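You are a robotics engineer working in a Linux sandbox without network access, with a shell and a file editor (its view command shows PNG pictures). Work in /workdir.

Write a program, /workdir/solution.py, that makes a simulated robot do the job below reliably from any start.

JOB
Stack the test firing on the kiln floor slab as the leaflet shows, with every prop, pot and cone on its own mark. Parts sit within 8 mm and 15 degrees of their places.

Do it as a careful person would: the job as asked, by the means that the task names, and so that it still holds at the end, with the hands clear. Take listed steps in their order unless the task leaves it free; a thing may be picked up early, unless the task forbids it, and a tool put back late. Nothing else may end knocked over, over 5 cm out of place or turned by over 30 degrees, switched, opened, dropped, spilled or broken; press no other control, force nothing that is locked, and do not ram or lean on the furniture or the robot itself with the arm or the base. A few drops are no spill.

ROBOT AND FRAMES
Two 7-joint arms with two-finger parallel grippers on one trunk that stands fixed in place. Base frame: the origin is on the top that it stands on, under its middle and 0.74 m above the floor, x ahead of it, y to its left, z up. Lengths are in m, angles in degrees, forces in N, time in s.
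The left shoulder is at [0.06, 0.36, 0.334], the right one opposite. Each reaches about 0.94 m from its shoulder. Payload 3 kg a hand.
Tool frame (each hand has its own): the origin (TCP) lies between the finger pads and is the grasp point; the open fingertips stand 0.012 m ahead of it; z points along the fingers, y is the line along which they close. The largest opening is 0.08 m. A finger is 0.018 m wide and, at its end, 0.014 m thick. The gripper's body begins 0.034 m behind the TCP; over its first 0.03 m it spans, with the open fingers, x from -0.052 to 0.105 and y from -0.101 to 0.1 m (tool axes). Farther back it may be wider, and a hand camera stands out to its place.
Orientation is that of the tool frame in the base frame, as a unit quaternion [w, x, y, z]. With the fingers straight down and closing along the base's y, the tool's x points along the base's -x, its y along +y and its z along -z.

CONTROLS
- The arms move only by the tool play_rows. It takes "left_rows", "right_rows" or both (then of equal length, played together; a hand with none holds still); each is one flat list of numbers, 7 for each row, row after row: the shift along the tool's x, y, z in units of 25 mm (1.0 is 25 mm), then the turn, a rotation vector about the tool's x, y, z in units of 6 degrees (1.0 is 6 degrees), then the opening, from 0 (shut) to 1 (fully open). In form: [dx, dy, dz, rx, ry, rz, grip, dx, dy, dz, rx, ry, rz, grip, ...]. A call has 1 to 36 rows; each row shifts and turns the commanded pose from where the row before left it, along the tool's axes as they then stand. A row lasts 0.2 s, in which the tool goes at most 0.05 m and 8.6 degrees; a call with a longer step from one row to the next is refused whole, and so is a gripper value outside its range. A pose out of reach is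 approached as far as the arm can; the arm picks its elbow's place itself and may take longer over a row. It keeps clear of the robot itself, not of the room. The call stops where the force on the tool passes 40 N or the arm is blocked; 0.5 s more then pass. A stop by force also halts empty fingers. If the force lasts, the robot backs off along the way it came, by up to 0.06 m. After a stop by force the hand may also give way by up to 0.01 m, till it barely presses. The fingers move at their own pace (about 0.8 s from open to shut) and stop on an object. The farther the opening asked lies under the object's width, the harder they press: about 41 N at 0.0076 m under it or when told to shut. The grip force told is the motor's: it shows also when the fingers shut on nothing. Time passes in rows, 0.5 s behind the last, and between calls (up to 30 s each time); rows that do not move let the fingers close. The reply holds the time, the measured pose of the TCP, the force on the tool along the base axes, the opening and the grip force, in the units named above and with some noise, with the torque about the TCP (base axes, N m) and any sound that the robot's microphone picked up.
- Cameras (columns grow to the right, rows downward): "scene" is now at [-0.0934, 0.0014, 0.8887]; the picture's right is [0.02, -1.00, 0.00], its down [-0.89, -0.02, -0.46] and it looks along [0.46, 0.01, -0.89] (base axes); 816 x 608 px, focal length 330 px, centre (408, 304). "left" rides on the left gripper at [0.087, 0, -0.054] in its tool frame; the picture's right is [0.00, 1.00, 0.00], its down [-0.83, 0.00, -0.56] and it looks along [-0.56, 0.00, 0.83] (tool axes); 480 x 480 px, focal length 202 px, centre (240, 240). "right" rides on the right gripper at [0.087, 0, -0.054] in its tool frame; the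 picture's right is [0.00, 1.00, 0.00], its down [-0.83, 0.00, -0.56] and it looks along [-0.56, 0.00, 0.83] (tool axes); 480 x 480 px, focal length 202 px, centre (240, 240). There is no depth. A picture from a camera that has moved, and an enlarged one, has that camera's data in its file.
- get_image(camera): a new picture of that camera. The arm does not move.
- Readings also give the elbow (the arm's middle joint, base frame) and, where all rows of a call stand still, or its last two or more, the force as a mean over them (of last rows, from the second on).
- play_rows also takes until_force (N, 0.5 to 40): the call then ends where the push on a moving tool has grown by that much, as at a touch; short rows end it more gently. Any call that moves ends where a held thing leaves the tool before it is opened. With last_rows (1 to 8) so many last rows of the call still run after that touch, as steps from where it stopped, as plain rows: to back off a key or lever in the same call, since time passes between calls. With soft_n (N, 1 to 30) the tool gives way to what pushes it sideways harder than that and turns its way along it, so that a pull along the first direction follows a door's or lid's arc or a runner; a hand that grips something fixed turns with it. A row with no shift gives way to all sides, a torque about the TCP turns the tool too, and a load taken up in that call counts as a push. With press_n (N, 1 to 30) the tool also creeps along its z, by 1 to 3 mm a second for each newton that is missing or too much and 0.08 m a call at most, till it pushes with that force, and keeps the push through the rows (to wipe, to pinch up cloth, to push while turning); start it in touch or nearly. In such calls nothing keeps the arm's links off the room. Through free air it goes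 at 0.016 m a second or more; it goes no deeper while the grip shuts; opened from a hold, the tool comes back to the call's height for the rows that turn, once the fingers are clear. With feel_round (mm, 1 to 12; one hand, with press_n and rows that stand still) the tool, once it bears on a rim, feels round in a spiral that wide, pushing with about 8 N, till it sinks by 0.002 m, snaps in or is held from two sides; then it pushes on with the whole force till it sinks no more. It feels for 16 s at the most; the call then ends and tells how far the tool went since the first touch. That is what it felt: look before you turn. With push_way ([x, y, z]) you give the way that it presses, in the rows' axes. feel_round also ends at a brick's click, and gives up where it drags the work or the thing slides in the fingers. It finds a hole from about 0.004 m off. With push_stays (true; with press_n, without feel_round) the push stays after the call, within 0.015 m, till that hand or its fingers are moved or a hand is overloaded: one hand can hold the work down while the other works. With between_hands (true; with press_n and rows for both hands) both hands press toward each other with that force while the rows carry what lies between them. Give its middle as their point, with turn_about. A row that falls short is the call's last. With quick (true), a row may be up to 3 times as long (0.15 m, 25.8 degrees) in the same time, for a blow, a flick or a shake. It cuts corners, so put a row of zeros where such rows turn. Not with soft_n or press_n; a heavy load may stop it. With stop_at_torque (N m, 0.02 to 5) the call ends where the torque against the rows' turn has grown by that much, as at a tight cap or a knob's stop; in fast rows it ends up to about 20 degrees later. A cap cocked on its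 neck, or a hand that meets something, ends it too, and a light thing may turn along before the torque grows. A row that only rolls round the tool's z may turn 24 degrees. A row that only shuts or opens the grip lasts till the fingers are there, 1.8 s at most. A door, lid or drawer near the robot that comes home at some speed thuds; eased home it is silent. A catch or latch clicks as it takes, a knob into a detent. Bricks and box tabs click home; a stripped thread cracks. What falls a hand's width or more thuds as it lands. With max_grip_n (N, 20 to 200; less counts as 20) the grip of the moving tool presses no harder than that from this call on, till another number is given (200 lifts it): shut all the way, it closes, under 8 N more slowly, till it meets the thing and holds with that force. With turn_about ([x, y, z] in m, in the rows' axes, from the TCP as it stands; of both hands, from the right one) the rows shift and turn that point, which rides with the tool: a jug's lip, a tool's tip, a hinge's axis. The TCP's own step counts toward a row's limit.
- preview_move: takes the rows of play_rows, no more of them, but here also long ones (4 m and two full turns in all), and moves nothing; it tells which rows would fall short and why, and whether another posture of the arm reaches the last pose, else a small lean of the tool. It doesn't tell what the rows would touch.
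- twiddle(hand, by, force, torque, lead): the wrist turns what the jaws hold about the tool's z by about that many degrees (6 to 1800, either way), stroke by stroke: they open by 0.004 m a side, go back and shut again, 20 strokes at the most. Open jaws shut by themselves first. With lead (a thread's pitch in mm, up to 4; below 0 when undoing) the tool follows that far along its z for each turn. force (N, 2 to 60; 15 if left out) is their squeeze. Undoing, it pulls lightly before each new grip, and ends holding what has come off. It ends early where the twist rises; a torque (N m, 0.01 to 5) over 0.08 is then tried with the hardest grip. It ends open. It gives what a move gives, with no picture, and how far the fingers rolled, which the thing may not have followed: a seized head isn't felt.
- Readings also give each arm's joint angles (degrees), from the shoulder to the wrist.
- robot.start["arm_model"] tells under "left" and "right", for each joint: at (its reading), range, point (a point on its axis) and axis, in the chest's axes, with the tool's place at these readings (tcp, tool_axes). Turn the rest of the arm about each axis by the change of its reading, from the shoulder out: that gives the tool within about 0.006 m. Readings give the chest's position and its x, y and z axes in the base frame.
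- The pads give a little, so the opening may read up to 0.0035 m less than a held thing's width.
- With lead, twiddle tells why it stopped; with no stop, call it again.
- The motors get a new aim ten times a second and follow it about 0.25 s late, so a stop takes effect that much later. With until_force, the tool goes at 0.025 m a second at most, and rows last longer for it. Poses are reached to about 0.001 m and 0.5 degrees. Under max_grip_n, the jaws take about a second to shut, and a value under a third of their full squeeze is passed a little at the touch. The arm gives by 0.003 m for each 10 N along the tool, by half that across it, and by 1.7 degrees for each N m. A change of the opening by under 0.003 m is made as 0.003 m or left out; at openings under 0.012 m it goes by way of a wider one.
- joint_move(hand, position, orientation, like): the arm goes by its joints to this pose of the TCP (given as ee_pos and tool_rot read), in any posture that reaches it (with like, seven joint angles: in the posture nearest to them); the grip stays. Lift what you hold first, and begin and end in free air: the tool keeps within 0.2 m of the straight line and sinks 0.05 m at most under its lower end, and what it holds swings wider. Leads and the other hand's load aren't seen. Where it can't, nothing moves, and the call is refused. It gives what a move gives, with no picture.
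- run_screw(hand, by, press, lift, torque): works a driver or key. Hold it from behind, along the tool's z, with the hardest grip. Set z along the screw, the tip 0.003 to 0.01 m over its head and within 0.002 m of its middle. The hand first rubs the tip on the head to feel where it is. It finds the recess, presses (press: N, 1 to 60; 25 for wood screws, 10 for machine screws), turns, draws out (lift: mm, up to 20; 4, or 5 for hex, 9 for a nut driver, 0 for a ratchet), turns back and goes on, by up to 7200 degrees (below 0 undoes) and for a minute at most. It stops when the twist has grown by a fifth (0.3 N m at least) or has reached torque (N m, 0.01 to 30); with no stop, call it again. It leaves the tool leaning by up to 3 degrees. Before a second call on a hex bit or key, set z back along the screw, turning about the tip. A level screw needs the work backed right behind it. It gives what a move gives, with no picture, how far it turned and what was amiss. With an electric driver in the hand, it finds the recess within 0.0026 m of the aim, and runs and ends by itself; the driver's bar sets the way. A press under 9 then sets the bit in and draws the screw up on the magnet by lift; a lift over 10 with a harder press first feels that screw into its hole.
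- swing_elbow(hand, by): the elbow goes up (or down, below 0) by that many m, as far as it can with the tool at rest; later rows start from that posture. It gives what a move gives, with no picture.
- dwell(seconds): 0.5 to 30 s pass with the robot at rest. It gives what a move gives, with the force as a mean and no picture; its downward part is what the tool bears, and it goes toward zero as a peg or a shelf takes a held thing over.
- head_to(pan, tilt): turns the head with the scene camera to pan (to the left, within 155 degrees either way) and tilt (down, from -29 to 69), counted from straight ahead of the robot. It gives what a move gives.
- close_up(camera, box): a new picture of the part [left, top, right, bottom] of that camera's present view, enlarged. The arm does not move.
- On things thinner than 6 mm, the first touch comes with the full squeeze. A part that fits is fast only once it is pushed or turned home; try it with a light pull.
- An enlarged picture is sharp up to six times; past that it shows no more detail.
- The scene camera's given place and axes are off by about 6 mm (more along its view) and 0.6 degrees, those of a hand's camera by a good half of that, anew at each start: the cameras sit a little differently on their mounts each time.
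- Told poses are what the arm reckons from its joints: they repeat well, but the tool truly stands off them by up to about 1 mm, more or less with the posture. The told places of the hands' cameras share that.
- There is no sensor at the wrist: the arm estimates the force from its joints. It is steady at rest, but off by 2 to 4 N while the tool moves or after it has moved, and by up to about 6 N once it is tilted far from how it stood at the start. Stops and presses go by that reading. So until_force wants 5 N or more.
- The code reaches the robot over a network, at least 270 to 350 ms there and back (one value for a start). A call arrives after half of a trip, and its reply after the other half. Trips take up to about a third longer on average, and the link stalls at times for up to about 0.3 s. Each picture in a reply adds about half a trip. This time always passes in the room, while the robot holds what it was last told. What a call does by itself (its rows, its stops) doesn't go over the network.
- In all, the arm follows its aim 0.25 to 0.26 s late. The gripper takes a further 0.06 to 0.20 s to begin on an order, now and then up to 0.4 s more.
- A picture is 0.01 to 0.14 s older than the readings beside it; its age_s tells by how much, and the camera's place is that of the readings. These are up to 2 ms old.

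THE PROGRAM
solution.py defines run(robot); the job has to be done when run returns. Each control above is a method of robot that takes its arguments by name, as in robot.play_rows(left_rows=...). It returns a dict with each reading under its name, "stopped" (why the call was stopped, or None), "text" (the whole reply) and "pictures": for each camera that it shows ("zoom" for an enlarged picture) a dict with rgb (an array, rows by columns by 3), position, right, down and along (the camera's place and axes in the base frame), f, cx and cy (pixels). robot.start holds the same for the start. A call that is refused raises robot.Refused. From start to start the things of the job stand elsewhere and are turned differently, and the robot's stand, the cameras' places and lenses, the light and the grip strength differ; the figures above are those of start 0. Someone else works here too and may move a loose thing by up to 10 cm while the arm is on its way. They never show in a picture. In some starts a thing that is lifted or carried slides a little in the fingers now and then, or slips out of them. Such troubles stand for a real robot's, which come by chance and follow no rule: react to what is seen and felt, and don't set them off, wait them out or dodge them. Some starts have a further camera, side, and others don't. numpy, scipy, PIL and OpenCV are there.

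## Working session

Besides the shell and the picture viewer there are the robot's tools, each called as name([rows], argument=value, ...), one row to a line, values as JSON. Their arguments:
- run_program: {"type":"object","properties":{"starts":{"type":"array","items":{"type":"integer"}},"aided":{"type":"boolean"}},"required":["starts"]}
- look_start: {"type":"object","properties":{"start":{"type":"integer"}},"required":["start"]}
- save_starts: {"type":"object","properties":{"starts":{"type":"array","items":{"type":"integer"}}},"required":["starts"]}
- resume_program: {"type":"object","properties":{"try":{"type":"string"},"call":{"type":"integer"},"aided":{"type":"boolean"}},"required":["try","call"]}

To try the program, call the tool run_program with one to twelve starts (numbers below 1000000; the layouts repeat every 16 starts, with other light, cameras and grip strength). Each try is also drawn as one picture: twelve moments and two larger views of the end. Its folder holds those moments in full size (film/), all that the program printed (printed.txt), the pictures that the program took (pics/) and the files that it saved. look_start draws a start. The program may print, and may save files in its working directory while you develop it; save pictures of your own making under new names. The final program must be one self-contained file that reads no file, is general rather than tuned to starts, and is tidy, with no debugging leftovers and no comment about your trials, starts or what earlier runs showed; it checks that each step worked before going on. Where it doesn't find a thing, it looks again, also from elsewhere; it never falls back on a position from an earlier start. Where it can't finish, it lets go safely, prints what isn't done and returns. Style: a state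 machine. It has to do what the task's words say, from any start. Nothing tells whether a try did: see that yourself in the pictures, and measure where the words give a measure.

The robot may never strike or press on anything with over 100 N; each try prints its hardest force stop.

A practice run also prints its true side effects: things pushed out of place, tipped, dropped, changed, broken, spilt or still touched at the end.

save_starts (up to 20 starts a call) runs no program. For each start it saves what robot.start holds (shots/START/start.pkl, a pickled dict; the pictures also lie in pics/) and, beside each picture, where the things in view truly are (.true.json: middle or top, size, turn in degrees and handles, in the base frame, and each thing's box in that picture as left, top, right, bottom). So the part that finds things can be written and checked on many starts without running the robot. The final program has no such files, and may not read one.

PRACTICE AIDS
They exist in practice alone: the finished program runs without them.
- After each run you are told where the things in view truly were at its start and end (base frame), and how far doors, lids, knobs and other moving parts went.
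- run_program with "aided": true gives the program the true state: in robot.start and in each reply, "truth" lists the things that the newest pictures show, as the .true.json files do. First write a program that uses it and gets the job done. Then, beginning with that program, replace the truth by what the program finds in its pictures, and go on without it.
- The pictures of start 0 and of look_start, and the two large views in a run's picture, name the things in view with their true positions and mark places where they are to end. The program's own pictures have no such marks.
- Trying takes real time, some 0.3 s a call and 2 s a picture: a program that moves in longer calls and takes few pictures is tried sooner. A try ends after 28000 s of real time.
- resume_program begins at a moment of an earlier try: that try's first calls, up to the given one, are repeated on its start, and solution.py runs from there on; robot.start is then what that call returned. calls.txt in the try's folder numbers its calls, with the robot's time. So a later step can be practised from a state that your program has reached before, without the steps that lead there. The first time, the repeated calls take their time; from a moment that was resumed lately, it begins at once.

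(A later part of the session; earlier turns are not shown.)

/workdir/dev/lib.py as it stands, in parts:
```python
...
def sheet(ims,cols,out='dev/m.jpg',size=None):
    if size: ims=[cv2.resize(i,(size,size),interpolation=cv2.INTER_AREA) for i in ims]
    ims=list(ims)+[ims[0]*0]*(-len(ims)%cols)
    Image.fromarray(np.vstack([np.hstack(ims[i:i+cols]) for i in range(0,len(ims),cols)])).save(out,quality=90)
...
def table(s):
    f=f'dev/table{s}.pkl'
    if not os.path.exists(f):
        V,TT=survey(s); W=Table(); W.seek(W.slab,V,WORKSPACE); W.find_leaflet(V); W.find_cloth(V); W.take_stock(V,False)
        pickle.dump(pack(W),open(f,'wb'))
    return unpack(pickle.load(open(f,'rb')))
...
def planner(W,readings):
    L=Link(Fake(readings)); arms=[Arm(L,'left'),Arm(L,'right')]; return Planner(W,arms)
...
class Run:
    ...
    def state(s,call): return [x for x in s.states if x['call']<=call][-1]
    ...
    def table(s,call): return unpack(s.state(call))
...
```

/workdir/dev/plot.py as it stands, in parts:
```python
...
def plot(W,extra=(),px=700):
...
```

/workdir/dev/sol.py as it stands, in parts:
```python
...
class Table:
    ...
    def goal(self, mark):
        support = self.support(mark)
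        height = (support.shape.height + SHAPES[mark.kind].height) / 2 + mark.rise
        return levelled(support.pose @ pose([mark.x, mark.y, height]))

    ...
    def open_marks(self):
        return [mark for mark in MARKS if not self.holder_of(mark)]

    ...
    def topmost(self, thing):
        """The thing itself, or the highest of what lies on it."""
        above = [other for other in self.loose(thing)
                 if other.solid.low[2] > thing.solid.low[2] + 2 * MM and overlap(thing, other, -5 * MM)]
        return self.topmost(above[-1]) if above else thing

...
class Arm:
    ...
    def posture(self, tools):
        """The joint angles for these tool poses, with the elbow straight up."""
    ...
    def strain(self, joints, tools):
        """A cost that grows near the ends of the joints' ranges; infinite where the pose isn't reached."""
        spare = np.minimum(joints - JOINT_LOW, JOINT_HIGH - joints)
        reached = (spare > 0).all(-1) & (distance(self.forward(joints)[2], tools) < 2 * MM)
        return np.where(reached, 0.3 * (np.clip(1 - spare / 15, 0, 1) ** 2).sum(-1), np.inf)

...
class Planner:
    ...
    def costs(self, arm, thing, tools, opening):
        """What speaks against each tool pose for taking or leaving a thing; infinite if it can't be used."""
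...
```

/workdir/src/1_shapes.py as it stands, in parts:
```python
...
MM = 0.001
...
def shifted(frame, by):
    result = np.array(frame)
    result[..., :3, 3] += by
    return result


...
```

```bash
cd /workdir && cat src/2_vision.py
```

```text
# ---------------------------------------------------------------- vision

# Hue, greatest departure from it, and least and greatest saturation, with the slab as white.
COLOURS = {
    "blue": (223, 20, 0.4, 1), "green": (123, 28, 0.3, 1), "teal": (181, 22, 0.22, 1),
    "yellow": (47, 10, 0.64, 1), "red": (357, 12, 0.54, 1), "pink": (346, 22, 0.18, 0.54),
    "clay": (17, 15, 0.4, 0.9), "wood": (40, 22, 0.12, 0.6), "cloth": (30, 18, 0.51, 1),
    "white": (0, 180, 0, 0.22), "grey": (0, 180, 0, 0.2),
}
CAMERA_ON_TOOL = pose((0.087, 0, -0.054), turn(Y, -34.2) @ turn(Z, 90))

# How far a fit may move a pose: along x, y, z in m and about them in radians.
FREE = np.array([0.01, 0.01, 0.01, 0.3, 0.3, 0.3])
TIPPING = np.array([0.01, 0.01, 0.001, 0.3, 0.3, 0.3])
SLIDING = np.array([0.01, 0.01, 1e-6, 1e-5, 1e-5, 0.3])
SINKING = np.array([5e-5, 0.01, 0.01, 0.3, 0.002, 0.3])

Sighting = namedtuple("Sighting", "pose edges colour seen")
Edges = namedtuple("Edges", "points pixels normals weights offsets clearness scale share")


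def finger_solids(tool, opening):
    """The parts of a gripper that stand in its own camera's view."""
    parts = [grid((-0.021, 0.021), (-0.1, 0.1), (-0.07, -0.034))]
    for side in (-1, 1):
        for section in ([(0, 12), (15, 12), (15, -6), (0, -6)],
                        [(6, -6), (15, -6), (27, -25), (27, -36), (10, -36), (10, -23)]):
            parts.append(np.array([[x * MM, side * (opening / 2 + y * MM), z * MM]
                                   for y, z in section for x in (-9.5, 9.5)]))
    return [Solid(apply(tool, part)) for part in parts]


def told_pose(picture):
    axes = np.array([picture["right"], picture["down"], picture["along"]]).T
    return pose(picture["position"], Rotation.from_matrix(axes).as_matrix())


class Camera:
    """What is learnt about a hand's camera: how it sits, and what white looks like."""

    def __init__(self):
        self.mount = np.eye(4)
        self.offset = np.zeros(3)
        self.white = np.ones(3, np.float32)


class View:
    """A picture from a hand's camera, with the means to project into it."""

    def __init__(self, picture, camera, opening):
        self.picture, self.camera, self.opening = picture, camera, opening
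        self.told = shifted(told_pose(picture), -camera.offset)
        self.tool = self.told @ inverse(CAMERA_ON_TOOL)
        self.frame = self.told @ camera.mount
        self.eye = self.frame[:3, 3]
        self.focal = picture["f"]
        self.centre = np.array([picture["cx"], picture["cy"]]) - 0.5
        self.size = np.array(picture["rgb"].shape[1::-1])
        self.gripper = finger_solids(self.tool, opening)
        self.cache = {}

    def renewed(self):
        return View(self.picture, self.camera, self.opening)

    def project(self, points, frame=None):
        frame = self.frame if frame is None else frame
        local = (points - frame[:3, 3]) @ frame[:3, :3]
        return local[..., :2] * (self.focal / np.maximum(local[..., 2:], 1e-3)) + self.centre

    def shows(self, points, blockers=(), border=3):
        pixels = self.project(points)
        shown = ((pixels > border) & (pixels < self.size - 1 - border)).all(1)
        for solid in [*self.gripper, *blockers]:
            corners = self.project(solid.corners)
            near = shown & ((pixels > corners.min(0) - 9) & (pixels < corners.max(0) + 9)).all(1)
            if near.any():
                shown[near] = ~solid.hides(points[near], self.eye)
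        return shown

    @cached_property
    def smooth(self):
        return cv2.GaussianBlur(self.picture["rgb"].astype(np.float32), (0, 0), 0.8) / self.camera.white

    @cached_property
    def features(self):
        """Log brightness, two colour contrasts, and the log of the darkest channel."""
        red, green, blue = cv2.split(np.log(self.smooth + 40))
        return cv2.merge([(red + green + blue) / 3, red - green, green - blue, np.minimum(np.minimum(red, green), blue)])

    @cached_property
    def faintest(self):
        """The weakest step that counts as an edge in this picture's grain."""
        steps = length(self.features[::3, 2:, :3] - self.features[::3, :-2, :3])
        return max(0.014, 1.5 * float(np.percentile(steps, 40)))

    @cached_property
    def clear(self):
        """Which pixels of the flattened picture are neither its border nor the gripper."""
        clear = np.pad(np.ones(self.size[::-1] - 2, np.uint8), 1)
        for solid in self.gripper:
            cv2.fillConvexPoly(clear, cv2.convexHull(np.clip(self.project(solid.corners), -9999, 9999).astype(np.int32)), 0)
        return clear.ravel() > 0

    def mask(self, colour):
        if colour not in self.cache:
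            hue, saturation, _ = cv2.split(cv2.cvtColor(self.smooth + 1, cv2.COLOR_RGB2HSV))
            middle, spread, least, most = COLOURS[colour]
            self.cache[colour] = (np.abs(wrap(hue - middle)) <= spread) & (saturation >= least) & (saturation <= most)
        return self.cache[colour]

    def edge_maps(self, slack):
        """For eight directions, how clearly an edge lies within so many pixels (0 to 255)."""
        if slack not in self.cache:
            if slack:
                disc = cv2.getStructuringElement(cv2.MORPH_ELLIPSE, (2 * slack + 1,) * 2)
                maps = [cv2.GaussianBlur(cv2.dilate(sharp, disc), (0, 0), 0.6 * slack) for sharp in self.edge_maps(0)]
            else:
                du, dv = (cv2.Sobel(self.features[..., :3], -1, k, 1 - k, scale=0.25) for k in (1, 0))
                uu, uv, vv = dot(du, du), dot(du, dv), dot(dv, dv)
                whole = uu + vv + 1e-9
                strength = 255 * whole / (whole + (1.8 * self.faintest) ** 2)
                maps = [(strength * ((uu * c * c + 2 * uv * c * s + vv * s * s) / whole) ** 6).astype(np.uint8)
                        for c, s, _ in (turn(Z, np.arange(8) * 22.5) @ X).tolist()]
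            self.cache[slack] = np.array(maps)
        return self.cache[slack]

    def index(self, points):
        """Where points fall in the flattened picture."""
        pixels = np.clip(self.project(points) + 0.5, 0, self.size - 1).astype(np.int32)
        return pixels[..., 1] * self.size[0] + pixels[..., 0]

    def trace(self, shape, frame):
        """A shape's outline rows, their places in the room, and their normals in the picture."""
        rows = shape.outline((self.eye - frame[:3, 3]) @ frame[:3, :3])
        points = apply(frame, rows[:, :3])
        along = unit(self.project(apply(frame, rows[:, :3] + 1e-4 * rows[:, 3:6])) - self.project(points))
        return rows, points, along[:, ::-1] * [1, -1]


def find_edges(shape, frame, view, reach, blockers):
    """Seeks the picture's edges within reach of the outline of a shape at this pose."""
    rows, points, normals = view.trace(shape, frame)
    shown = view.shows(points, blockers)
    if shown.sum() < 8:
        return None
    share = rows[shown, 6].sum() / rows[:, 6].sum()
    rows, points, normals = rows[shown], points[shown], normals[shown]
    pixels = view.project(points)
    scale = (points - view.eye) @ view.frame[:3, 2] / view.focal
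    span = int(np.clip(reach / np.median(scale), 3, 40))
    steps = np.arange(-span - 2, span + 3)
    aside = normals[:, ::-1] * [1, -1] * np.clip(0.5 * MM / scale, 1, 3)[:, None]

    def slopes(middle):
        line = middle[:, None] + steps[:, None] * normals[:, None]
        values = sum(cv2.remap(view.features, (line + k * aside[:, None]).astype(np.float32), None,
                               cv2.INTER_LINEAR, borderMode=cv2.BORDER_REPLICATE) for k in (-1, 0, 1)) / 3
        return values[:, 2:] - values[:, :-2]

    strength = length(slopes(pixels)[..., :3])
    printed = rows[:, 7] > 0
    if printed.any():
        border = view.project(apply(frame, rows[:, :3] + rows[:, 7:] * np.cross(Z, rows[:, 3:6])))
        half = np.maximum(np.abs(dot(border - pixels, normals)), 1)[:, None] * normals
        falling, rising = -slopes(pixels - half)[..., 3], slopes(pixels + half)[..., 3]
        strength[printed] = np.sqrt(np.maximum(falling, 0) * np.maximum(rising, 0))[printed]
    before, peak, after = strength[:, :-2], strength[:, 1:-1], strength[:, 2:]
    offsets = steps[2:-2] + 0.5 * (after - before) / np.maximum(2 * peak - before - after, 1e-6)
    clearness = ((peak >= before) & (peak > after) & (peak > view.faintest)) * peak ** 2 / (peak ** 2 + (2.5 * view.faintest) ** 2)
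    return Edges(rows[:, :3], pixels, normals, rows[:, 6], np.clip(offsets, -span, span) * scale[:, None], clearness, scale, share)


def drift(edges, frame, view, camera_frame=None):
    """How far each point of the outline lies from where its edges were sought, in m."""
    return dot(view.project(apply(frame, edges.points), camera_frame) - edges.pixels, edges.normals) * edges.scale


def match(edges, drifted, spread):
    """For each point of the outline, the way to the edges near it, and how sure that is."""
    ways = edges.offsets - np.reshape(drifted, (-1, 1))
    odds = edges.clearness * np.exp(-0.5 * (ways / np.maximum(spread, edges.scale)[:, None]) ** 2)
    total = odds.sum(1)
    return dot(odds, ways) / (total + 1e-9), total / (total + 0.2)


def fit(shape, start, views, freedom, blockers=(), reach=4 * MM, axes=np.eye(3)):
    """Moves a pose, as far as freedom (along these axes) lets it, till the outline lies on edges."""
    frame, moved = start, np.zeros(6)
    while True:
        matches = [(view, find_edges(shape, frame, view, reach, blockers)) for view in views]
        matches = [(view, edges) for view, edges in matches if edges]
        views = [view for view, _ in matches]
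        for _ in range(4):
            stiffness, pull = np.diag(freedom ** -2.0), -moved / freedom ** 2
            stiffness[3:, 3:] += shape.round * 1e9 * np.outer(frame[:3, 2] @ axes, frame[:3, 2] @ axes)
            for view, edges in matches:
                points = apply(frame, edges.points)
                slant = dot(edges.normals, edges.pixels - view.centre) / view.focal
                way = np.c_[edges.normals, -slant] @ view.frame[:3, :3].T
                slope = np.c_[way @ axes, np.cross(points - frame[:3, 3], way) @ axes]
                error, sureness = match(edges, drift(edges, frame, view), 0.4 * reach)
                weight = edges.weights * sureness / np.maximum(edges.scale, 1.5 * reach - 0.8 * MM) ** 2
                stiffness += slope.T @ (slope * weight[:, None])
                pull += slope.T @ (weight * error)
            moved += np.linalg.solve(stiffness, pull)
            frame = pose(start[:3, 3] + axes @ moved[:3], Rotation.from_rotvec(axes @ moved[3:]).as_matrix() @ start[:3, :3])
        if reach < 1.0 * MM:
            return judge(shape, frame, views, blockers)
        reach *= 0.65


def judge(shape, frame, views, blockers=()):
    """How well the outline lies on edges all round, what share has the right colour, and how much is in view."""
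    hits, tries, colour_hits, seen = np.zeros(8), np.zeros(8), np.zeros(2), 0.0
    for view in views:
        edges = find_edges(shape, frame, view, 1 * MM, blockers)
        if edges is None:
            continue
        seen = max(seen, edges.share)
        misses = edges.offsets / np.maximum(0.5 * MM, 1.3 * edges.scale)[:, None]
        close = (np.minimum(2 * edges.clearness, 1) / (1 + misses ** 4)).max(1)
        sectors = (heading(edges.pixels - view.project(frame[:3, 3])) // 45).astype(int) % 8
        hits += np.bincount(sectors, edges.weights * close, 8)
        tries += np.bincount(sectors, edges.weights, 8)
        for colour, points in shape.patches((view.eye - frame[:3, 3]) @ frame[:3, :3]):
            points = apply(frame, points)
            index = view.index(points[view.shows(points, blockers)])
            # In the shade, pale things take on the table's tint.
            shaded = 0.6 * (colour in ("white", "grey")) * view.mask("wood").ravel()[index]
            colour_hits += np.maximum(view.mask(colour).ravel()[index], shaded).sum(), len(index)
    mean = hits.sum() / max(tries.sum(), 1)
    weakest = ((hits + np.roll(hits, 1) + 2 * mean) / (tries + np.roll(tries, 1) + 2)).min()
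    return Sighting(frame, 0.6 * mean + 0.4 * weakest, colour_hits[0] / max(colour_hits[1], 1), seen)


def camouflage(shape, frame, views):
    """The share of a pose's near surroundings that has the shape's own colour."""
    around = apply(frame, shape.skin + 0.012 * unit(shape.skin * [1, 1, 0]))
    tints = np.concatenate([view.mask(shape.colour).ravel()[view.index(around[view.shows(around)])] for view in views])
    return tints.sum() / max(len(tints), 1)


def likeness(shape, frame, shifts, view, step):
    """For a pose moved by each shift: the shares of outline on edges, of it in view, of right colour, and of it in view."""
    rows, points, normals = view.trace(shape, frame)
    picked = np.searchsorted(np.cumsum(rows[:, 6]), (np.arange(48) + 0.5) / 48 * rows[:, 6].sum())
    layers = np.round(heading(normals[picked]) / 22.5).astype(int) % 8 * view.size.prod()
    depth = max((frame[:3, 3] + shifts.mean(0) - view.eye) @ view.frame[:3, 2], 0.05)
    maps = view.edge_maps(2 ** int(np.clip(np.log2(0.9 * step * view.focal / depth), 0, 4)))
    index = view.index(shifts[:, None] + points[picked])
    shares = [(maps.ravel()[layers + index] * view.clear[index]).mean(1) / 255, view.clear[index].mean(1)]
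    patches = [(colour, view.index(shifts[:, None] + apply(frame, patch[::3])))
               for colour, patch in shape.patches((view.eye - frame[:3, 3]) @ frame[:3, :3])]
    clear = np.hstack([view.clear[index] for _, index in patches])
    tinted = np.hstack([view.mask(colour).ravel()[index] for colour, index in patches])
    return shares + [(tinted & clear).mean(1), clear.mean(1)]


def scan(shape, rotations, places, views, step, blockers=(), count=6):
    """Tries a shape resting on each place in each rotation; gives the likeliest poses."""
    middles = places + Z * shape.rest_height(rotations[0])
    shown = np.array([view.shows(middles, blockers, border=-shape.radius * view.focal) for view in views])
    likely = np.zeros(len(middles), bool)
    for view, seen in zip(views, shown):
        window = (int((shape.radius + 0.01) * view.focal / view.eye[2]),) * 2
        likely |= seen & (cv2.blur(view.mask(shape.colour).astype(np.float32), window).ravel()[view.index(middles)] > 0.25)
    if not likely.any():
        return []
    middles, shown = middles[likely], shown[:, likely]
    cells = np.floor(middles[:, :2] / (0.3 * min(length(view.eye - middles).min() for view in views))) @ [1, 1000]
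    leads = []
    for cell in np.unique(cells):
        group, group_shown = middles[cells == cell], shown[:, cells == cell]
        for rotation in rotations:
            frame = pose(group.mean(0), rotation)
            sums = np.zeros((4, len(group)))
            for view, seen in zip(views, group_shown):
                if seen.any():
                    sums[:, seen] += likeness(shape, frame, group[seen] - frame[:3, 3], view, step)
            scores = sums[0] / (sums[1] + 0.25) * (0.3 + 0.7 * sums[2] / (sums[3] + 0.05))
            for _ in range(3):
                best = scores.argmax()
                leads.append((scores[best], pose(group[best], rotation)))
                scores[length(group - group[best]) < 6 * step] = 0
    chosen, axis = [], 2 if shape.round else 0
    for score, frame in sorted(leads, key=lambda lead: -lead[0]):
        if len(chosen) == count or score < 0.15:
            break
        if all(distance(frame, other) > 5 * step or angle(frame[:3, axis], other[:3, axis]) > 40 for other in chosen):
            chosen.append(frame)
    return chosen


def stitch(tiles):
    """One evenly exposed picture from overlapping enlargements, of which the first is the top left one."""
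    corners = [(round(tiles[0]["cy"] - tile["cy"]), round(tiles[0]["cx"] - tile["cx"])) for tile in tiles]
    rows, columns, _ = tiles[0]["rgb"].shape
    whole = np.full((*np.max(corners, 0) + (rows, columns), 3), np.nan, np.float32)
    for tile, (top, left) in zip(tiles, corners):
        part = whole[top:top + rows, left:left + columns]
        shared = ~np.isnan(part)
        part[:] = tile["rgb"] * (part[shared].sum() / tile["rgb"][shared].sum() if shared.any() else 1.0)
    return {**tiles[0], "rgb": whole}


def balance_white(view, slab_pose):
    points = apply(slab_pose, grid(spaced(-0.07, 0.07, 0.01), spaced(-0.07, 0.07, 0.01), [0.009]))
    points = points[view.shows(points)]
    if len(points) > 50:
        white = np.median(view.picture["rgb"].reshape(-1, 3)[view.index(points)], axis=0)
        view.camera.white = (white / white.mean()).astype(np.float32)


def calibrate(views, rough):
    """Finds how a camera sits on its hand from its views of the level slab; gives the slab's pose, or None."""
    slab, camera = SHAPES["slab"], views[0].camera
    places = grid(*[spaced(-0.025, 0.025, 2 * MM)] * 2, [0]) + rough[:3, 3] * [1, 1, 0]
    balance_white(views[0], rough)
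    sightings = [(view, fit(slab, lead, [view], FREE, reach=6 * MM)) for view in map(View.renewed, views)
                 for lead in scan(slab, [levelled(rough)[:3, :3]], places, [view], 4 * MM, count=1)]
    note("cal", *[one for _, one in sightings])  #D
    good = [(view.told, inverse(view.frame) @ one.pose) for view, one in sightings if one.edges > 0.7 and one.seen > 0.8]
    if len(good) < 3:
        return None
    told, seen = map(np.array, zip(*good))

    def unpack(values):
        return (pose(values[:3], Rotation.from_rotvec(values[3:6], degrees=True).as_matrix()),
                pose([*values[6:8], slab.height / 2], turn(Z, values[8])))

    def errors(values):
        """Each in units of what is to be expected of it; depth is less sure than direction."""
        mount, frame = unpack(values)
        measured, rays = told @ mount @ seen, (frame - told)[:, :3, 3]
        off = (measured - frame)[:, :3, 3]
        off -= 0.7 * unit(rays) * dot(off, unit(rays))[:, None]
        askew = Rotation.from_matrix(measured[:, :3, :3] @ frame[:3, :3].T).as_rotvec(degrees=True)
        misfit = np.c_[off / 0.0015, askew / [1.2, 1.2, 0.5]] / length(rays)[:, None]
        return np.r_[misfit.ravel(), values[:6] / [0.005, 0.005, 0.01, 0.4, 0.4, 0.4]]

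    result = least_squares(errors, np.r_[np.zeros(6), rough[:2, 3], heading(rough[:3, 0])], loss="soft_l1", x_scale="jac")
    note("misfit", result.fun, "mount", result.x[:6] * [1e3, 1e3, 1e3, 1, 1, 1])  #D
    camera.mount, frame = unpack(result.x)
    return frame if np.median(np.abs(result.fun)) < 2 else None
```

```bash
cd /workdir && grep -n "SETBACK\|transfer\|holder" runs/014_start12/log.txt | cut -c1-220 | tail -40; echo; grep -n -B8 -A14 "SETBACK" runs/014_start13/log.txt | cut -c1-200; cat dev/t10.py; cat dev/plot.py
```

```text
37:82 c52 p22 seek holder 0.92 (659.6 178.7 8.0 yaw4 tilt0.0) ERR[-0.4 0.7 -0.0] tilt 0
49:82 c52 p22 transfer <left blue cost 0.6 pitch 15 at [0.0 0.0 5.0] open 43 goal (432.5 74.1 38.0 yaw-0 tilt0.0) MARK>
71:145 c74 p30 transfer <left green cost 0.8 pitch 0 at [-0.0 -0.0 -4.8] open 44 goal (422.8 -20.1 41.5 yaw-30 tilt0.0) MARK>
90:178 c95 p38 transfer <left prop cost 0.2 pitch 0 at [0.0 0.0 13.0] open 38 goal (398.3 30.2 48.0 yaw45 tilt0.0) MARK>
109:209 c115 p46 transfer <right prop cost 0.4 pitch 15 at [0.0 0.0 13.0] open 38 goal (487.8 69.0 48.0 yaw-0 tilt0.0) MARK>
131:248 c139 p55 transfer <right prop cost 0.2 pitch 0 at [0.0 0.0 13.0] open 38 goal (476.6 -27.1 48.0 yaw165 tilt0.0) MARK>
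157:294 c166 p65 transfer <left shelf cost 0.4 pitch 0 at [46.5 0.0 -3.3] open 69 goal (454.4 24.7 82.0 yaw-6 tilt0.0) MARK>
178:331 c189 p73 transfer <left teal cost 0.1 pitch 0 at [0.0 -0.0 -5.5] open 23 goal (648.8 -48.2 28.0 yaw120 tilt0.0) spot>
196:365 c208 p80 transfer <left pink cost 0.2 pitch 0 at [0.0 0.0 -5.5] open 23 goal (629.3 49.0 28.0 yaw90 tilt0.0) spot>
213:401 c227 p87 review holder <(657.8 182.6 5.6 yaw4 tilt5.4@-4) e0.83 c0.93 s1.00> 4.92 was ERR[-0.4 0.7 -0.0] tilt 0
214:401 c228 p88 track holder <(659.6 179.4 8.0 yaw4 tilt0.0) e0.90 c0.92 s1.00> [0.0 0.7 0.0] ERR[-0.4 1.4 0.0] tilt 0
216:401 c228 p88 transfer None
217:401 c228 p88 SETBACK no way was found to bring the cone holder to its mark
233:445 c262 p106 transfer None
234:445 c262 p106 SETBACK no way was found to bring the cone holder to its mark
253:490 c296 p124 transfer None
254:490 c296 p124 SETBACK no way was found to bring the cone holder to its mark
272:535 c330 p142 transfer None
273:535 c330 p142 SETBACK no way was found to bring the cone holder to its mark
291:580 c364 p160 transfer None
292:580 c364 p160 SETBACK no way was found to bring the cone holder to its mark
310:624 c398 p178 transfer None
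311:624 c398 p178 SETBACK no way was found to bring the cone holder to its mark
329:668 c432 p196 transfer None
330:668 c432 p196 SETBACK no way was found to bring the cone holder to its mark

91-229 c96 p37 swing None [-14.3 0.9 0.0 101.9 -4.9 96.6 -14.0] [-8.1 0.8 -6.3 102.0 -5.0 96.5 -14.2]
92-230 c97 p37 glide None [1.2 -0.9 0.0]
93-230 c97 p37 route right 0.42 0.00
94-236 c102 p39 track green <(459.7 296.7 26.0 yaw-148 tilt85.0@-148) e0.95 c1.00 s1.00> [0.1 0.5 -0.1] ERR[-0.3 -0.3 1.0] tilt 84
95-236 c102 p39 seek green 0.81 (459.7 296.7 26.0 yaw-139 tilt85.0@-148) ERR[-0.3 -0.3 1.0] tilt 84
96-236 c102 p39 == GRASP
97-244 c104 p39 width 33.20 34.40
98-246 c105 p39 glide stopped in row 4 (right hand): the held thing left the tool; the commanded pose is now the measured one [-0.4 0.3 -10.1]
99:246 c105 p39 SETBACK the right hand was stopped on its way
100-246 c105 p39 == RECOVER
101-248 c106 p39 == INSPECT
102-248 c106 p39 route right 0.07 0.00
103-256 c108 p39 swing None [44.2 34.1 0.0 79.1 -4.8 96.5 -188.8] [41.5 34.1 3.6 79.1 -6.3 96.5 -187.6]
104-257 c110 p40 route right 0.25 0.00
105-262 c113 p41 == SURVEY
106-262 c113 p41 route right 0.25 0.00
107-267 c114 p41 swing None [20.9 4.8 0.0 97.2 7.1 96.7 20.6] [29.4 4.9 -8.9 97.1 7.8 96.9 19.9]
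108-270 c120 p45 route right 0.42 0.00
109-274 c121 p45 swing None [-14.3 0.9 0.0 101.9 -4.9 96.6 -14.0] [9.3 0.9 -23.9 102.1 -4.4 96.3 -14.3]
110-277 c127 p49 route left 0.42 0.00
111-285 c134 p53 route left 0.42 0.00
112-290 c135 p53 swing None [-14.3 0.9 0.0 101.9 -4.9 96.6 -14.0] [2.0 0.9 -16.3 102.0 -4.7 96.3 -14.1]
113-294 c141 p57 == TAKE_STOCK
from lib import *
for s,k in ((1,'green'),(10,'yellow')):
    W=table(s); P=planner(W,pickle.load(open(f'shots/{s}/start.pkl','rb')))
    th=[p for p in W.parts if p.kind==k][0]; print(s,fmt(th.pose))
    for a in P.arms:
      for pitch in (-45,-30,-15,0,15,30,38,45,52):
        line=[]
        for yaw in range(-180,180,5):
            T=pose(th.pose[:3,3]+[0,0,.002],turn(Z,yaw)@DOWN@turn(Y,pitch))@pose(-PAD_CENTRE*Z)
            st=[a.strain(a.posture(F),F) for F in (T,T@STAND_OFF,shifted(T,2*LIFT*Z))]
            if not np.isfinite(st[0]+st[1]): continue
            r=a.rooms(a.posture(T)[None],T[None],.044,P.surroundings(a,th))[0]
            if r.min()>-.012: line.append(f"{yaw}:{r.min()*1000:.0f}({r.argmin()-len(r)}){'' if np.isfinite(st[2]) else 'L'}")
        print('  ',a.name,pitch,*line)
from lib import *
def plot(W,extra=(),px=700):
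    im=np.full((int(.9*px),int(1.4*px),3),255,np.uint8)
    uv=lambda p:np.c_[(.7-p[:,1])*px,(.85-p[:,0])*px].astype(np.int32)
    def poly(P,c,f=False):
        h=cv2.convexHull(uv(P)); (cv2.fillConvexPoly(im,h,c) if f else cv2.polylines(im,[h],True,c,1,cv2.LINE_AA))
    C=dict(slab=(150,150,150),shelf=(90,90,90),holder=(0,0,0),board=(200,170,100),prop=(140,100,50),blue=(0,0,255),green=(0,160,0),red=(255,0,0),yellow=(220,200,0),teal=(0,160,160),pink=(255,120,160),white=(180,180,255))
    for t in W.things(): poly(t.solid.corners,C[t.kind],t.shape.round)
    for o in (W.leaflet,W.cloth):
        if o: poly(o.solid.corners,(255,128,0))
    for s in (1,-1): poly(circle(np.array([.06,.36*s,0]),.085)[:,:3],(0,0,0))
    for P in extra: poly(P,(255,0,255))
    return im
if __name__=='__main__':
    sheet([plot(table(int(s))) for s in sys.argv[1:]],2)
```

```bash
cd /workdir && cat > dev/t12.py <<'E'
from lib import *
from plot import plot
R=Run('014_start12'); W=R.table(230); P=planner(W,R.state(230)['readings'])
th=W.holder; print(fmt(th.pose),[fmt(b.pose) for b in W.boards], 'topmost',W.topmost(th).kind)
picks=P.picks(th); print(len(picks))
for p in picks[:25]: print(fmt(p), p.grip.closing)
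mark=W.open_marks()[0]; print(mark, fmt(W.goal(mark)))
for p in picks[:25]:
    T=shifted(W.goal(mark)@p.grasp,2*MM*Z)[None]; a=p.arm
    print(p.arm.name,p.pitch,a.posture(T),a.strain(a.posture(T),T),P.costs(a,th,T,p.grip.opening))
sheet([plot(W)],1)
E
python3 dev/t12.py
```

```text
(659.6 179.4 8.0 yaw4 tilt0.0) ['(519.1 -219.6 4.5 yaw9 tilt0.0)', '(499.8 240.3 4.5 yaw0 tilt0.0)'] topmost holder
0
Mark(kind='holder', support='shelf', x=0.046, y=0, rise=0) (501.4 20.1 94.4 yaw-7 tilt0.0)
```

View /workdir/dev/m.jpg

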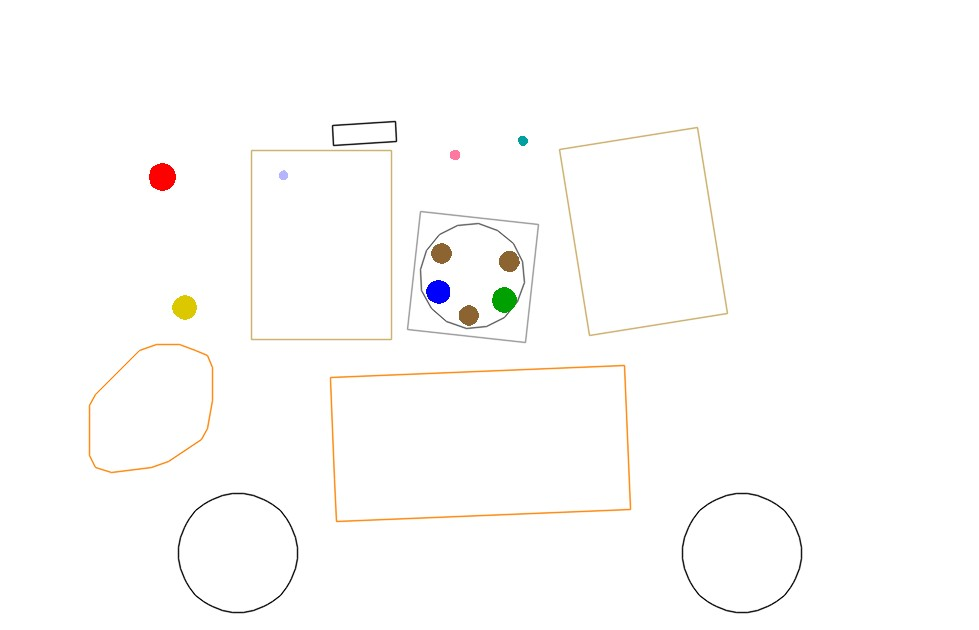

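```bash
cd /workdir && grep -n -B7 -A3 "SETBACK" runs/014_start7/log.txt | cut -c1-200 | head -60; grep -c "left the tool" runs/01[34]*/log.txt; grep -h "joint_move" runs/014_start7/calls.txt | sed -n 50,56p | cut -c1-400; cat dev/edit.py
```

```text
268-565 c296 p113 seek yellow 0.75 (308.3 301.2 15.5 yaw2 tilt93.6@-178) ERR[0.3 -0.8 0.5] tilt 94
269-565 c296 p113 == GRASP
270-573 c298 p113 width 30.90 34.00
271-575 c300 p114 follow yellow <(308.4 301.4 59.9 yaw2 tilt93.6@-177) e0.94 c1.00 s0.78>  -0.02 [0.0 -0.3 -1.2] ERR[0.4 -0.6 -0.1] tilt 94
272-575 c300 p114 == CARRY
273-575 c300 p114 delivery <right yellow cost 6.0 pitch 30 at [-4.0 0.0 0.0] open 44 goal (494.5 303.5 26.0 yaw93 tilt90.0@3) spot>
274-575 c300 p114 route right 0.12 0.00
275:578 c302 p114 SETBACK joint_move was refused (it found no way there; nothing moved)
276-578 c302 p114 == RECOVER
277-582 c305 p115 follow yellow <(308.2 301.4 157.5 yaw2 tilt93.6@-177) e0.92 c1.00 s0.78>  0.03 [0.1 0.3 0.7] ERR[0.2 -0.6 0.5] tilt 94
278-582 c305 p115 == CARRY
--
292-609 c318 p121 seek yellow 0.71 (308.3 302.0 16.9 yaw1 tilt93.6@-178) ERR[0.3 -1.0 1.9] tilt 94
293-609 c318 p121 == GRASP
294-617 c320 p121 width 30.90 34.00
295-619 c322 p122 follow yellow <(309.2 301.2 59.4 yaw0 tilt93.8@-178) e0.90 c1.00 s0.76>  0.00 [-0.0 -0.4 -2.5] ERR[0.2 -0.8 -0.6] tilt 94
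296-619 c322 p122 == CARRY
297-619 c322 p122 delivery <right yellow cost 5.7 pitch 30 at [-4.0 0.0 0.0] open 44 goal (494.5 303.5 26.0 yaw92 tilt90.0@2) spot>
298-619 c322 p122 route right 0.12 0.00
299:622 c324 p122 SETBACK joint_move was refused (it found no way there; nothing moved)
300-622 c324 p122 == RECOVER
301-626 c327 p123 follow yellow <(308.5 301.5 155.7 yaw0 tilt93.8@-178) e0.89 c1.00 s0.76>  0.01 [-0.0 0.4 -0.4] ERR[0.5 -0.5 -0.3] tilt 94
302-626 c327 p123 == CARRY
--
318-655 c342 p129 == GRASP
319-661 c343 p129 glide None [-0.5 -1.2 0.9]
320-663 c344 p129 width 30.80 34.00
321-665 c346 p130 follow yellow <(306.0 300.0 60.4 yaw-0 tilt93.2@-179) e0.93 c1.00 s0.78> FREE 0.18 [0.8 -0.2 -1.3] ERR[1.0 -1.0 -0.6] tilt 93
322-665 c346 p130 == CARRY
323-665 c346 p130 delivery <right yellow cost 6.0 pitch 30 at [-4.0 0.0 0.0] open 44 goal (494.5 303.5 26.0 yaw92 tilt90.0@2) spot>
324-665 c346 p130 route right 0.12 0.00
325:668 c348 p130 SETBACK joint_move was refused (it found no way there; nothing moved)
326-668 c348 p130 == RECOVER
327-672 c351 p131 follow yellow <(306.4 300.6 156.1 yaw-0 tilt93.2@-179) e0.95 c1.00 s0.78>  -0.01 [0.0 -0.3 0.0] ERR[0.4 -0.4 0.1] tilt 93
328-672 c351 p131 == CARRY
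--
342-698 c364 p137 seek yellow 0.73 (306.5 301.5 16.9 yaw1 tilt92.5@-179) ERR[0.5 -0.5 1.9] tilt 93
343-698 c364 p137 == GRASP
344-706 c366 p137 width 30.80 34.00
345-708 c368 p138 follow yellow <(306.7 301.7 60.6 yaw1 tilt92.4@-179) e0.89 c1.00 s0.78>  0.04 [0.1 -0.5 -1.5] ERR[-0.3 -0.3 0.6] tilt 93
346-708 c368 p138 == CARRY
347-708 c368 p138 delivery <right yellow cost 6.0 pitch 30 at [-4.0 -0.0 0.0] open 44 goal (494.5 303.5 26.0 yaw-89 tilt90.0@1) spot>
348-708 c368 p138 route right 0.12 0.00
349:710 c370 p138 SETBACK joint_move was refused (it found no way there; nothing moved)
350-710 c370 p138 == RECOVER
351-714 c373 p139 follow yellow <(306.7 301.8 156.3 yaw1 tilt92.5@-179) e0.90 c1.00 s0.78>  0.02 [0.1 0.3 0.3] ERR[-0.3 -0.2 0.3] tilt 93
352-714 c373 p139 == CARRY
--
367-744 c388 p145 seek yellow 0.72 (303.7 302.9 16.9 yaw1 tilt93.5@-179) ERR[-0.3 -0.1 1.9] tilt 94
368-744 c388 p145 == GRASP
369-752 c390 p145 width 30.90 34.00
370-754 c392 p146 follow yellow <(304.4 302.6 60.7 yaw-1 tilt93.5@-179) e0.92 c1.00 s0.78>  0.01 [0.0 -0.2 -1.4] ERR[0.4 -0.4 0.7] tilt 94
371-754 c392 p146 == CARRY
372-754 c392 p146 delivery <right yellow cost 6.2 pitch 30 at [-4.0 0.0 0.0] open 44 goal (494.5 303.5 26.0 yaw91 tilt90.0@1) spot>
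373-754 c392 p146 route right 0.12 0.00
374:756 c394 p146 SETBACK joint_move was refused (it found no way there; nothing moved)
375-756 c394 p146 == RECOVER
376-760 c397 p147 follow yellow <(305.2 302.9 156.0 yaw-1 tilt93.8@-179) e0.91 c1.00 s0.78> FREE 0.09 [0.6 0.0 -0.9] ERR[1.2 -0.1 0.0] tilt 94
377-760 c397 p147 == CARRY
--
runs/013_start0/log.txt:0
runs/013_start10/log.txt:0
runs/013_start19/log.txt:1
runs/013_start3/log.txt:0
runs/013_start4/log.txt:0
runs/013_start9/log.txt:0
runs/014_start1/log.txt:0
runs/014_start10/log.txt:0
runs/014_start11/log.txt:0
runs/014_start12/log.txt:0
runs/014_start13/log.txt:1
runs/014_start14/log.txt:0
runs/014_start15/log.txt:0
runs/014_start2/log.txt:0
runs/014_start5/log.txt:0
runs/014_start6/log.txt:0
runs/014_start7/log.txt:0
runs/014_start8/log.txt:0
393 762.1 s joint_move
404 788.8 s joint_move
416 808.7 s joint_move
427 834.5 s joint_move
436 851.3 s joint_move
437 854.0 s joint_move
448 874.2 s joint_move
def sub(f,a,b):
    import glob
    f=glob.glob(f'/workdir/src/{f}*.py')[0] if len(str(f))==1 else f
    s=open(f).read(); assert s.count(a)==1,(f,a,s.count(a)); open(f,'w').write(s.replace(a,b))
```

```bash
cd /workdir && sed -n 255,268p runs/014_start7/log.txt | cut -c1-200; echo ...; sed -n 376,460p runs/014_start7/log.txt | cut -c1-200; ls runs/014_start7/film
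```

```text
532 c282 p108 follow pink <(498.7 -17.3 134.4 yaw-30 tilt0.2) e1.00 c0.97 s0.41>  -1.00 [0.0 0.1 -0.2] ERR[-0.3 0.7 0.4] tilt 0
532 c283 p109 realign holder <(495.5 12.5 93.8 yaw6 tilt0.0) e0.99 c0.86 s0.52> [-0.2 0.3 0.0] ERR[-0.5 -0.5 -0.2] tilt 0
538 c285 p109 down [0.2 0.1 0.3] [-1.3 -0.1 -0.4]
542 c287 p109 == CHECK
542 c289 p111 track pink <(498.9 -17.9 118.8 yaw-30 tilt0.0) e0.97 c1.00 s0.68> [0.3 -0.6 -1.5] ERR[-0.1 -0.9 -0.2] tilt 0
542 c289 p111 == CHOOSE
542 c289 p111 transfer <right yellow cost 5.8 pitch 30 at [-4.0 0.0 0.0] open 44 goal (494.5 303.5 26.0 yaw93 tilt90.0@3) spot>
542 c289 p111 == APPROACH
555 c290 p111 route left 0.18 0.00
558 c291 p111 swing None [-14.3 0.9 0.0 101.9 -4.9 96.6 -14.0] [-8.5 1.0 -5.9 101.8 -4.8 96.7 -14.4]
559 c292 p111 route right 0.42 0.00
565 c294 p111 glide None [0.1 0.0 -1.4]
565 c296 p113 track yellow <(308.3 301.2 15.5 yaw2 tilt93.6@-178) e0.94 c1.00 s1.00> [-0.0 -0.2 -1.4] ERR[0.3 -0.8 0.5] tilt 94
565 c296 p113 seek yellow 0.75 (308.3 301.2 15.5 yaw2 tilt93.6@-178) ERR[0.3 -0.8 0.5] tilt 94
...
760 c397 p147 follow yellow <(305.2 302.9 156.0 yaw-1 tilt93.8@-179) e0.91 c1.00 s0.78> FREE 0.09 [0.6 0.0 -0.9] ERR[1.2 -0.1 0.0] tilt 94
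760 c397 p147 == CARRY
760 c397 p147 delivery <right yellow cost 6.9 pitch 30 at [-4.0 0.0 0.0] open 44 goal (303.7 302.9 16.9 yaw1 tilt93.5@-179) spot>
760 c397 p147 route right 0.17 0.00
763 c399 p147 glide None [0.2 0.1 -1.2]
763 c399 p147 == SET_DOWN
763 c400 p148 follow yellow <(303.7 302.7 61.5 yaw1 tilt93.7@-179) e0.89 c1.00 s0.78>  -0.23 [-0.0 -0.2 -0.2] ERR[0.7 -0.3 -0.5] tilt 94
767 c402 p149 follow yellow <(303.2 302.9 22.6 yaw-1 tilt93.7@-179) e0.92 c1.00 s0.78>  0.01 [-0.0 0.1 0.6] ERR[0.2 -1.1 -0.4] tilt 94
769 c403 p149 down [-0.3 0.3 0.3] [-0.3 -2.1 -0.4]
773 c405 p149 glide None [1.2 -0.5 -0.0]
773 c405 p149 == CHECK
773 c407 p151 track yellow <(301.1 303.2 16.9 yaw1 tilt93.5@-180) e0.92 c1.00 s1.00> [-2.6 0.3 0.0] ERR[0.1 -0.8 1.9] tilt 94
773 c407 p151 seek yellow 0.74 (301.1 303.2 16.9 yaw-0 tilt93.4@-180) ERR[0.1 -0.8 1.9] tilt 94
773 c407 p151 == CHOOSE
773 c407 p151 transfer <right yellow cost 6.7 pitch 30 at [-4.0 0.0 0.0] open 44 goal (494.5 303.5 26.0 yaw90 tilt90.0@0) spot>
773 c407 p151 == APPROACH
788 c408 p151 route right 0.08 0.00
790 c412 p153 track yellow <(300.9 303.1 16.9 yaw-0 tilt93.5@-180) e0.92 c1.00 s1.00> [-0.2 -0.1 -0.0] ERR[-0.1 -0.9 1.9] tilt 94
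790 c412 p153 seek yellow 0.73 (300.9 303.1 16.9 yaw0 tilt93.5@-180) ERR[-0.1 -0.9 1.9] tilt 94
790 c412 p153 == GRASP
796 c413 p153 glide None [-0.2 0.6 -1.1]
798 c414 p153 width 30.90 34.00
800 c416 p154 follow yellow <(300.6 302.8 60.9 yaw2 tilt93.7@-179) e0.93 c1.00 s0.79>  -0.01 [0.0 -0.4 -0.6] ERR[0.6 -0.2 -0.1] tilt 94
800 c416 p154 == CARRY
800 c416 p154 delivery <right yellow cost 6.8 pitch 30 at [-4.0 0.0 0.0] open 44 goal (494.5 303.5 26.0 yaw90 tilt90.0@0) spot>
800 c416 p154 route right 0.12 0.00
803 c418 p154 SETBACK joint_move was refused (it found no way there; nothing moved)
803 c418 p154 == RECOVER
807 c421 p155 follow yellow <(300.7 303.0 157.4 yaw2 tilt93.6@-179) e0.91 c1.00 s0.79>  0.00 [0.0 0.3 0.1] ERR[0.7 -0.0 0.4] tilt 94
807 c421 p155 == CARRY
807 c421 p155 delivery <right yellow cost 8.1 pitch 30 at [-4.0 0.0 0.0] open 44 goal (300.9 303.1 16.9 yaw0 tilt93.5@-180) spot>
807 c421 p155 route right 0.16 0.00
810 c423 p155 == SET_DOWN
810 c424 p156 follow yellow <(301.3 302.5 62.1 yaw2 tilt93.7@-179) e0.90 c1.00 s0.79>  0.03 [0.1 -0.2 0.2] ERR[0.3 -0.5 0.1] tilt 94
814 c426 p157 follow yellow <(300.4 303.8 21.9 yaw1 tilt93.2@-180) e0.93 c1.00 s0.79>  -0.00 [0.0 0.2 0.1] ERR[0.4 -1.2 -0.1] tilt 94
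816 c427 p157 down [-0.4 0.0 0.4] [0.5 -3.0 0.5]
820 c429 p157 == CHECK
820 c431 p159 track yellow <(298.2 302.8 16.9 yaw-0 tilt93.4@180) e0.91 c1.00 s1.00> [-2.6 -0.3 0.0] ERR[0.2 -0.2 1.9] tilt 94
820 c431 p159 seek yellow 0.73 (298.2 302.8 16.9 yaw-0 tilt93.5@180) ERR[0.2 -0.2 1.9] tilt 94
820 c431 p159 == CHOOSE
820 c431 p159 transfer <right yellow cost 7.2 pitch 38 at [-4.0 0.0 0.0] open 44 goal (494.5 303.5 26.0 yaw90 tilt90.0@-0) spot>
820 c431 p159 == APPROACH
833 c432 p159 route right 0.08 0.00
834 c433 p159 swing None [58.8 65.8 0.0 53.4 32.0 84.0 48.7] [56.8 65.8 3.9 53.5 28.5 83.3 49.8]
836 c436 p161 track yellow <(298.3 302.8 16.9 yaw-0 tilt93.4@180) e0.92 c1.00 s1.00> [0.0 0.1 0.0] ERR[0.3 -0.2 1.9] tilt 94
836 c436 p161 seek yellow 0.74 (298.3 302.8 16.9 yaw-0 tilt93.4@180) ERR[0.3 -0.2 1.9] tilt 94
836 c436 p161 == GRASP
844 c438 p161 width 30.90 34.00
846 c440 p162 follow yellow <(298.3 302.7 60.3 yaw-2 tilt93.7@-180) e0.95 c1.00 s0.80>  0.02 [0.0 0.1 -2.2] ERR[0.3 -0.3 0.3] tilt 94
846 c440 p162 == CARRY
846 c440 p162 delivery <right yellow cost 7.3 pitch 38 at [-4.0 0.0 0.0] open 44 goal (494.5 303.5 26.0 yaw90 tilt90.0@-0) spot>
846 c440 p162 route right 0.12 0.00
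856 c444 p162 == SET_DOWN
856 c445 p163 follow yellow <(494.7 303.0 70.8 yaw-8 tilt89.9@0) e0.95 c0.96 s0.80>  0.01 [0.0 -0.1 -0.4] ERR[-0.3 -0.0 -0.2] tilt 90
859 c447 p164 follow yellow <(494.6 304.5 30.9 yaw89 tilt90.0@0) e0.95 c0.96 s0.80>  0.02 [-0.0 -0.3 0.5] ERR[-0.4 -0.5 -0.1] tilt 90
861 c448 p164 down [-0.3 -0.3 0.5] [1.8 -2.5 0.3]
865 c450 p164 == CHECK
865 c452 p166 track yellow <(495.8 303.0 25.9 yaw179 tilt93.5@-0) e0.93 c1.00 s1.00> [1.3 -0.4 -0.1] ERR[-0.2 0.0 1.9] tilt 94
865 c452 p166 seek yellow 0.75 (495.8 303.0 25.9 yaw180 tilt93.4@-0) ERR[-0.2 0.0 1.9] tilt 94
865 c452 p166 == CHOOSE
865 c452 p166 transfer <left yellow cost 3.8 pitch -30 at [-4.0 -0.0 0.0] open 44 goal (494.5 303.5 30.0 yaw-120 tilt0.0) spot>
865 c452 p166 == APPROACH
872 c453 p166 route right 0.08 0.00
876 c455 p166 swing None [-14.3 0.9 0.0 101.9 -4.9 96.6 -14.0] [-11.0 0.9 -3.3 101.9 -4.7 96.5 -14.0]
878 c456 p166 route left 0.42 0.00
884 c460 p168 track yellow <(495.4 303.6 24.5 yaw180 tilt94.0@-0) e0.88 c1.00 s1.00> [-0.4 0.6 -1.5] ERR[-0.6 0.6 0.5] tilt 94
884 c460 p168 seek yellow 0.74 (495.5 303.6 24.5 yaw179 tilt94.0@0) ERR[-0.5 0.6 0.5] tilt 94
884 c460 p168 == GRASP
892 c462 p168 width 31.30 34.00
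894 c464 p169 follow yellow <(495.5 303.4 70.3 yaw180 tilt94.3@0) e0.97 c0.74 s1.00>  0.01 [-0.0 -0.1 -0.6] ERR[-0.5 0.4 0.3] tilt 94
894 c464 p169 == CARRY
894 c464 p169 delivery <left yellow cost 4.7 pitch -30 at [-4.0 -0.0 0.0] open 44 goal (494.5 303.5 30.0 yaw-120 tilt0.0) spot>
894 c464 p169 route left 0.12 0.00
904 c467 p169 == SET_DOWN
904 c468 p170 follow yellow <(493.8 303.1 77.0 yaw-120 tilt0.4) e0.89 c0.66 s1.00>  0.03 [-0.1 0.4 1.5] ERR[-0.2 0.1 1.0] tilt 0
908 c470 p171 follow yellow <(493.7 303.8 35.0 yaw-120 tilt0.4) e0.96 c0.66 s1.00>  0.01 [-0.1 0.5 -0.0] ERR[-0.3 0.8 1.0] tilt 0
910 c471 p171 down [0.2 0.7 1.2] [-0.9 0.4 2.0]
914 c473 p171 == CHECK
914 c475 p173 track yellow <(494.8 303.1 30.0 yaw-120 tilt0.0) e0.93 c1.00 s1.00> [0.4 -0.4 -0.0] ERR[-0.2 0.1 -0.0] tilt 0
914 c475 p173 == CHOOSE
914 c475 p173 transfer <left yellow cost 0.8 pitch 15 at [0.0 0.0 0.0] open 44 goal (419.7 49.2 106.5 yaw165 tilt0.0) MARK>
914 c475 p173 == APPROACH
918 c476 p173 route left 0.12 0.00
923 c481 p175 track yellow <(495.5 303.3 30.0 yaw-120 tilt0.0) e0.92 c0.97 s1.00> [0.6 0.2 0.0] ERR[0.5 0.3 -0.0] tilt 0
923 c481 p175 == GRASP
00_0s.png
01_22s.png
02_62s.png
03_167s.png
04_210s.png
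05_262s.png
06_322s.png
07_397s.png
08_489s.png
09_698s.png
10_878s.png
11_1050s.png
```

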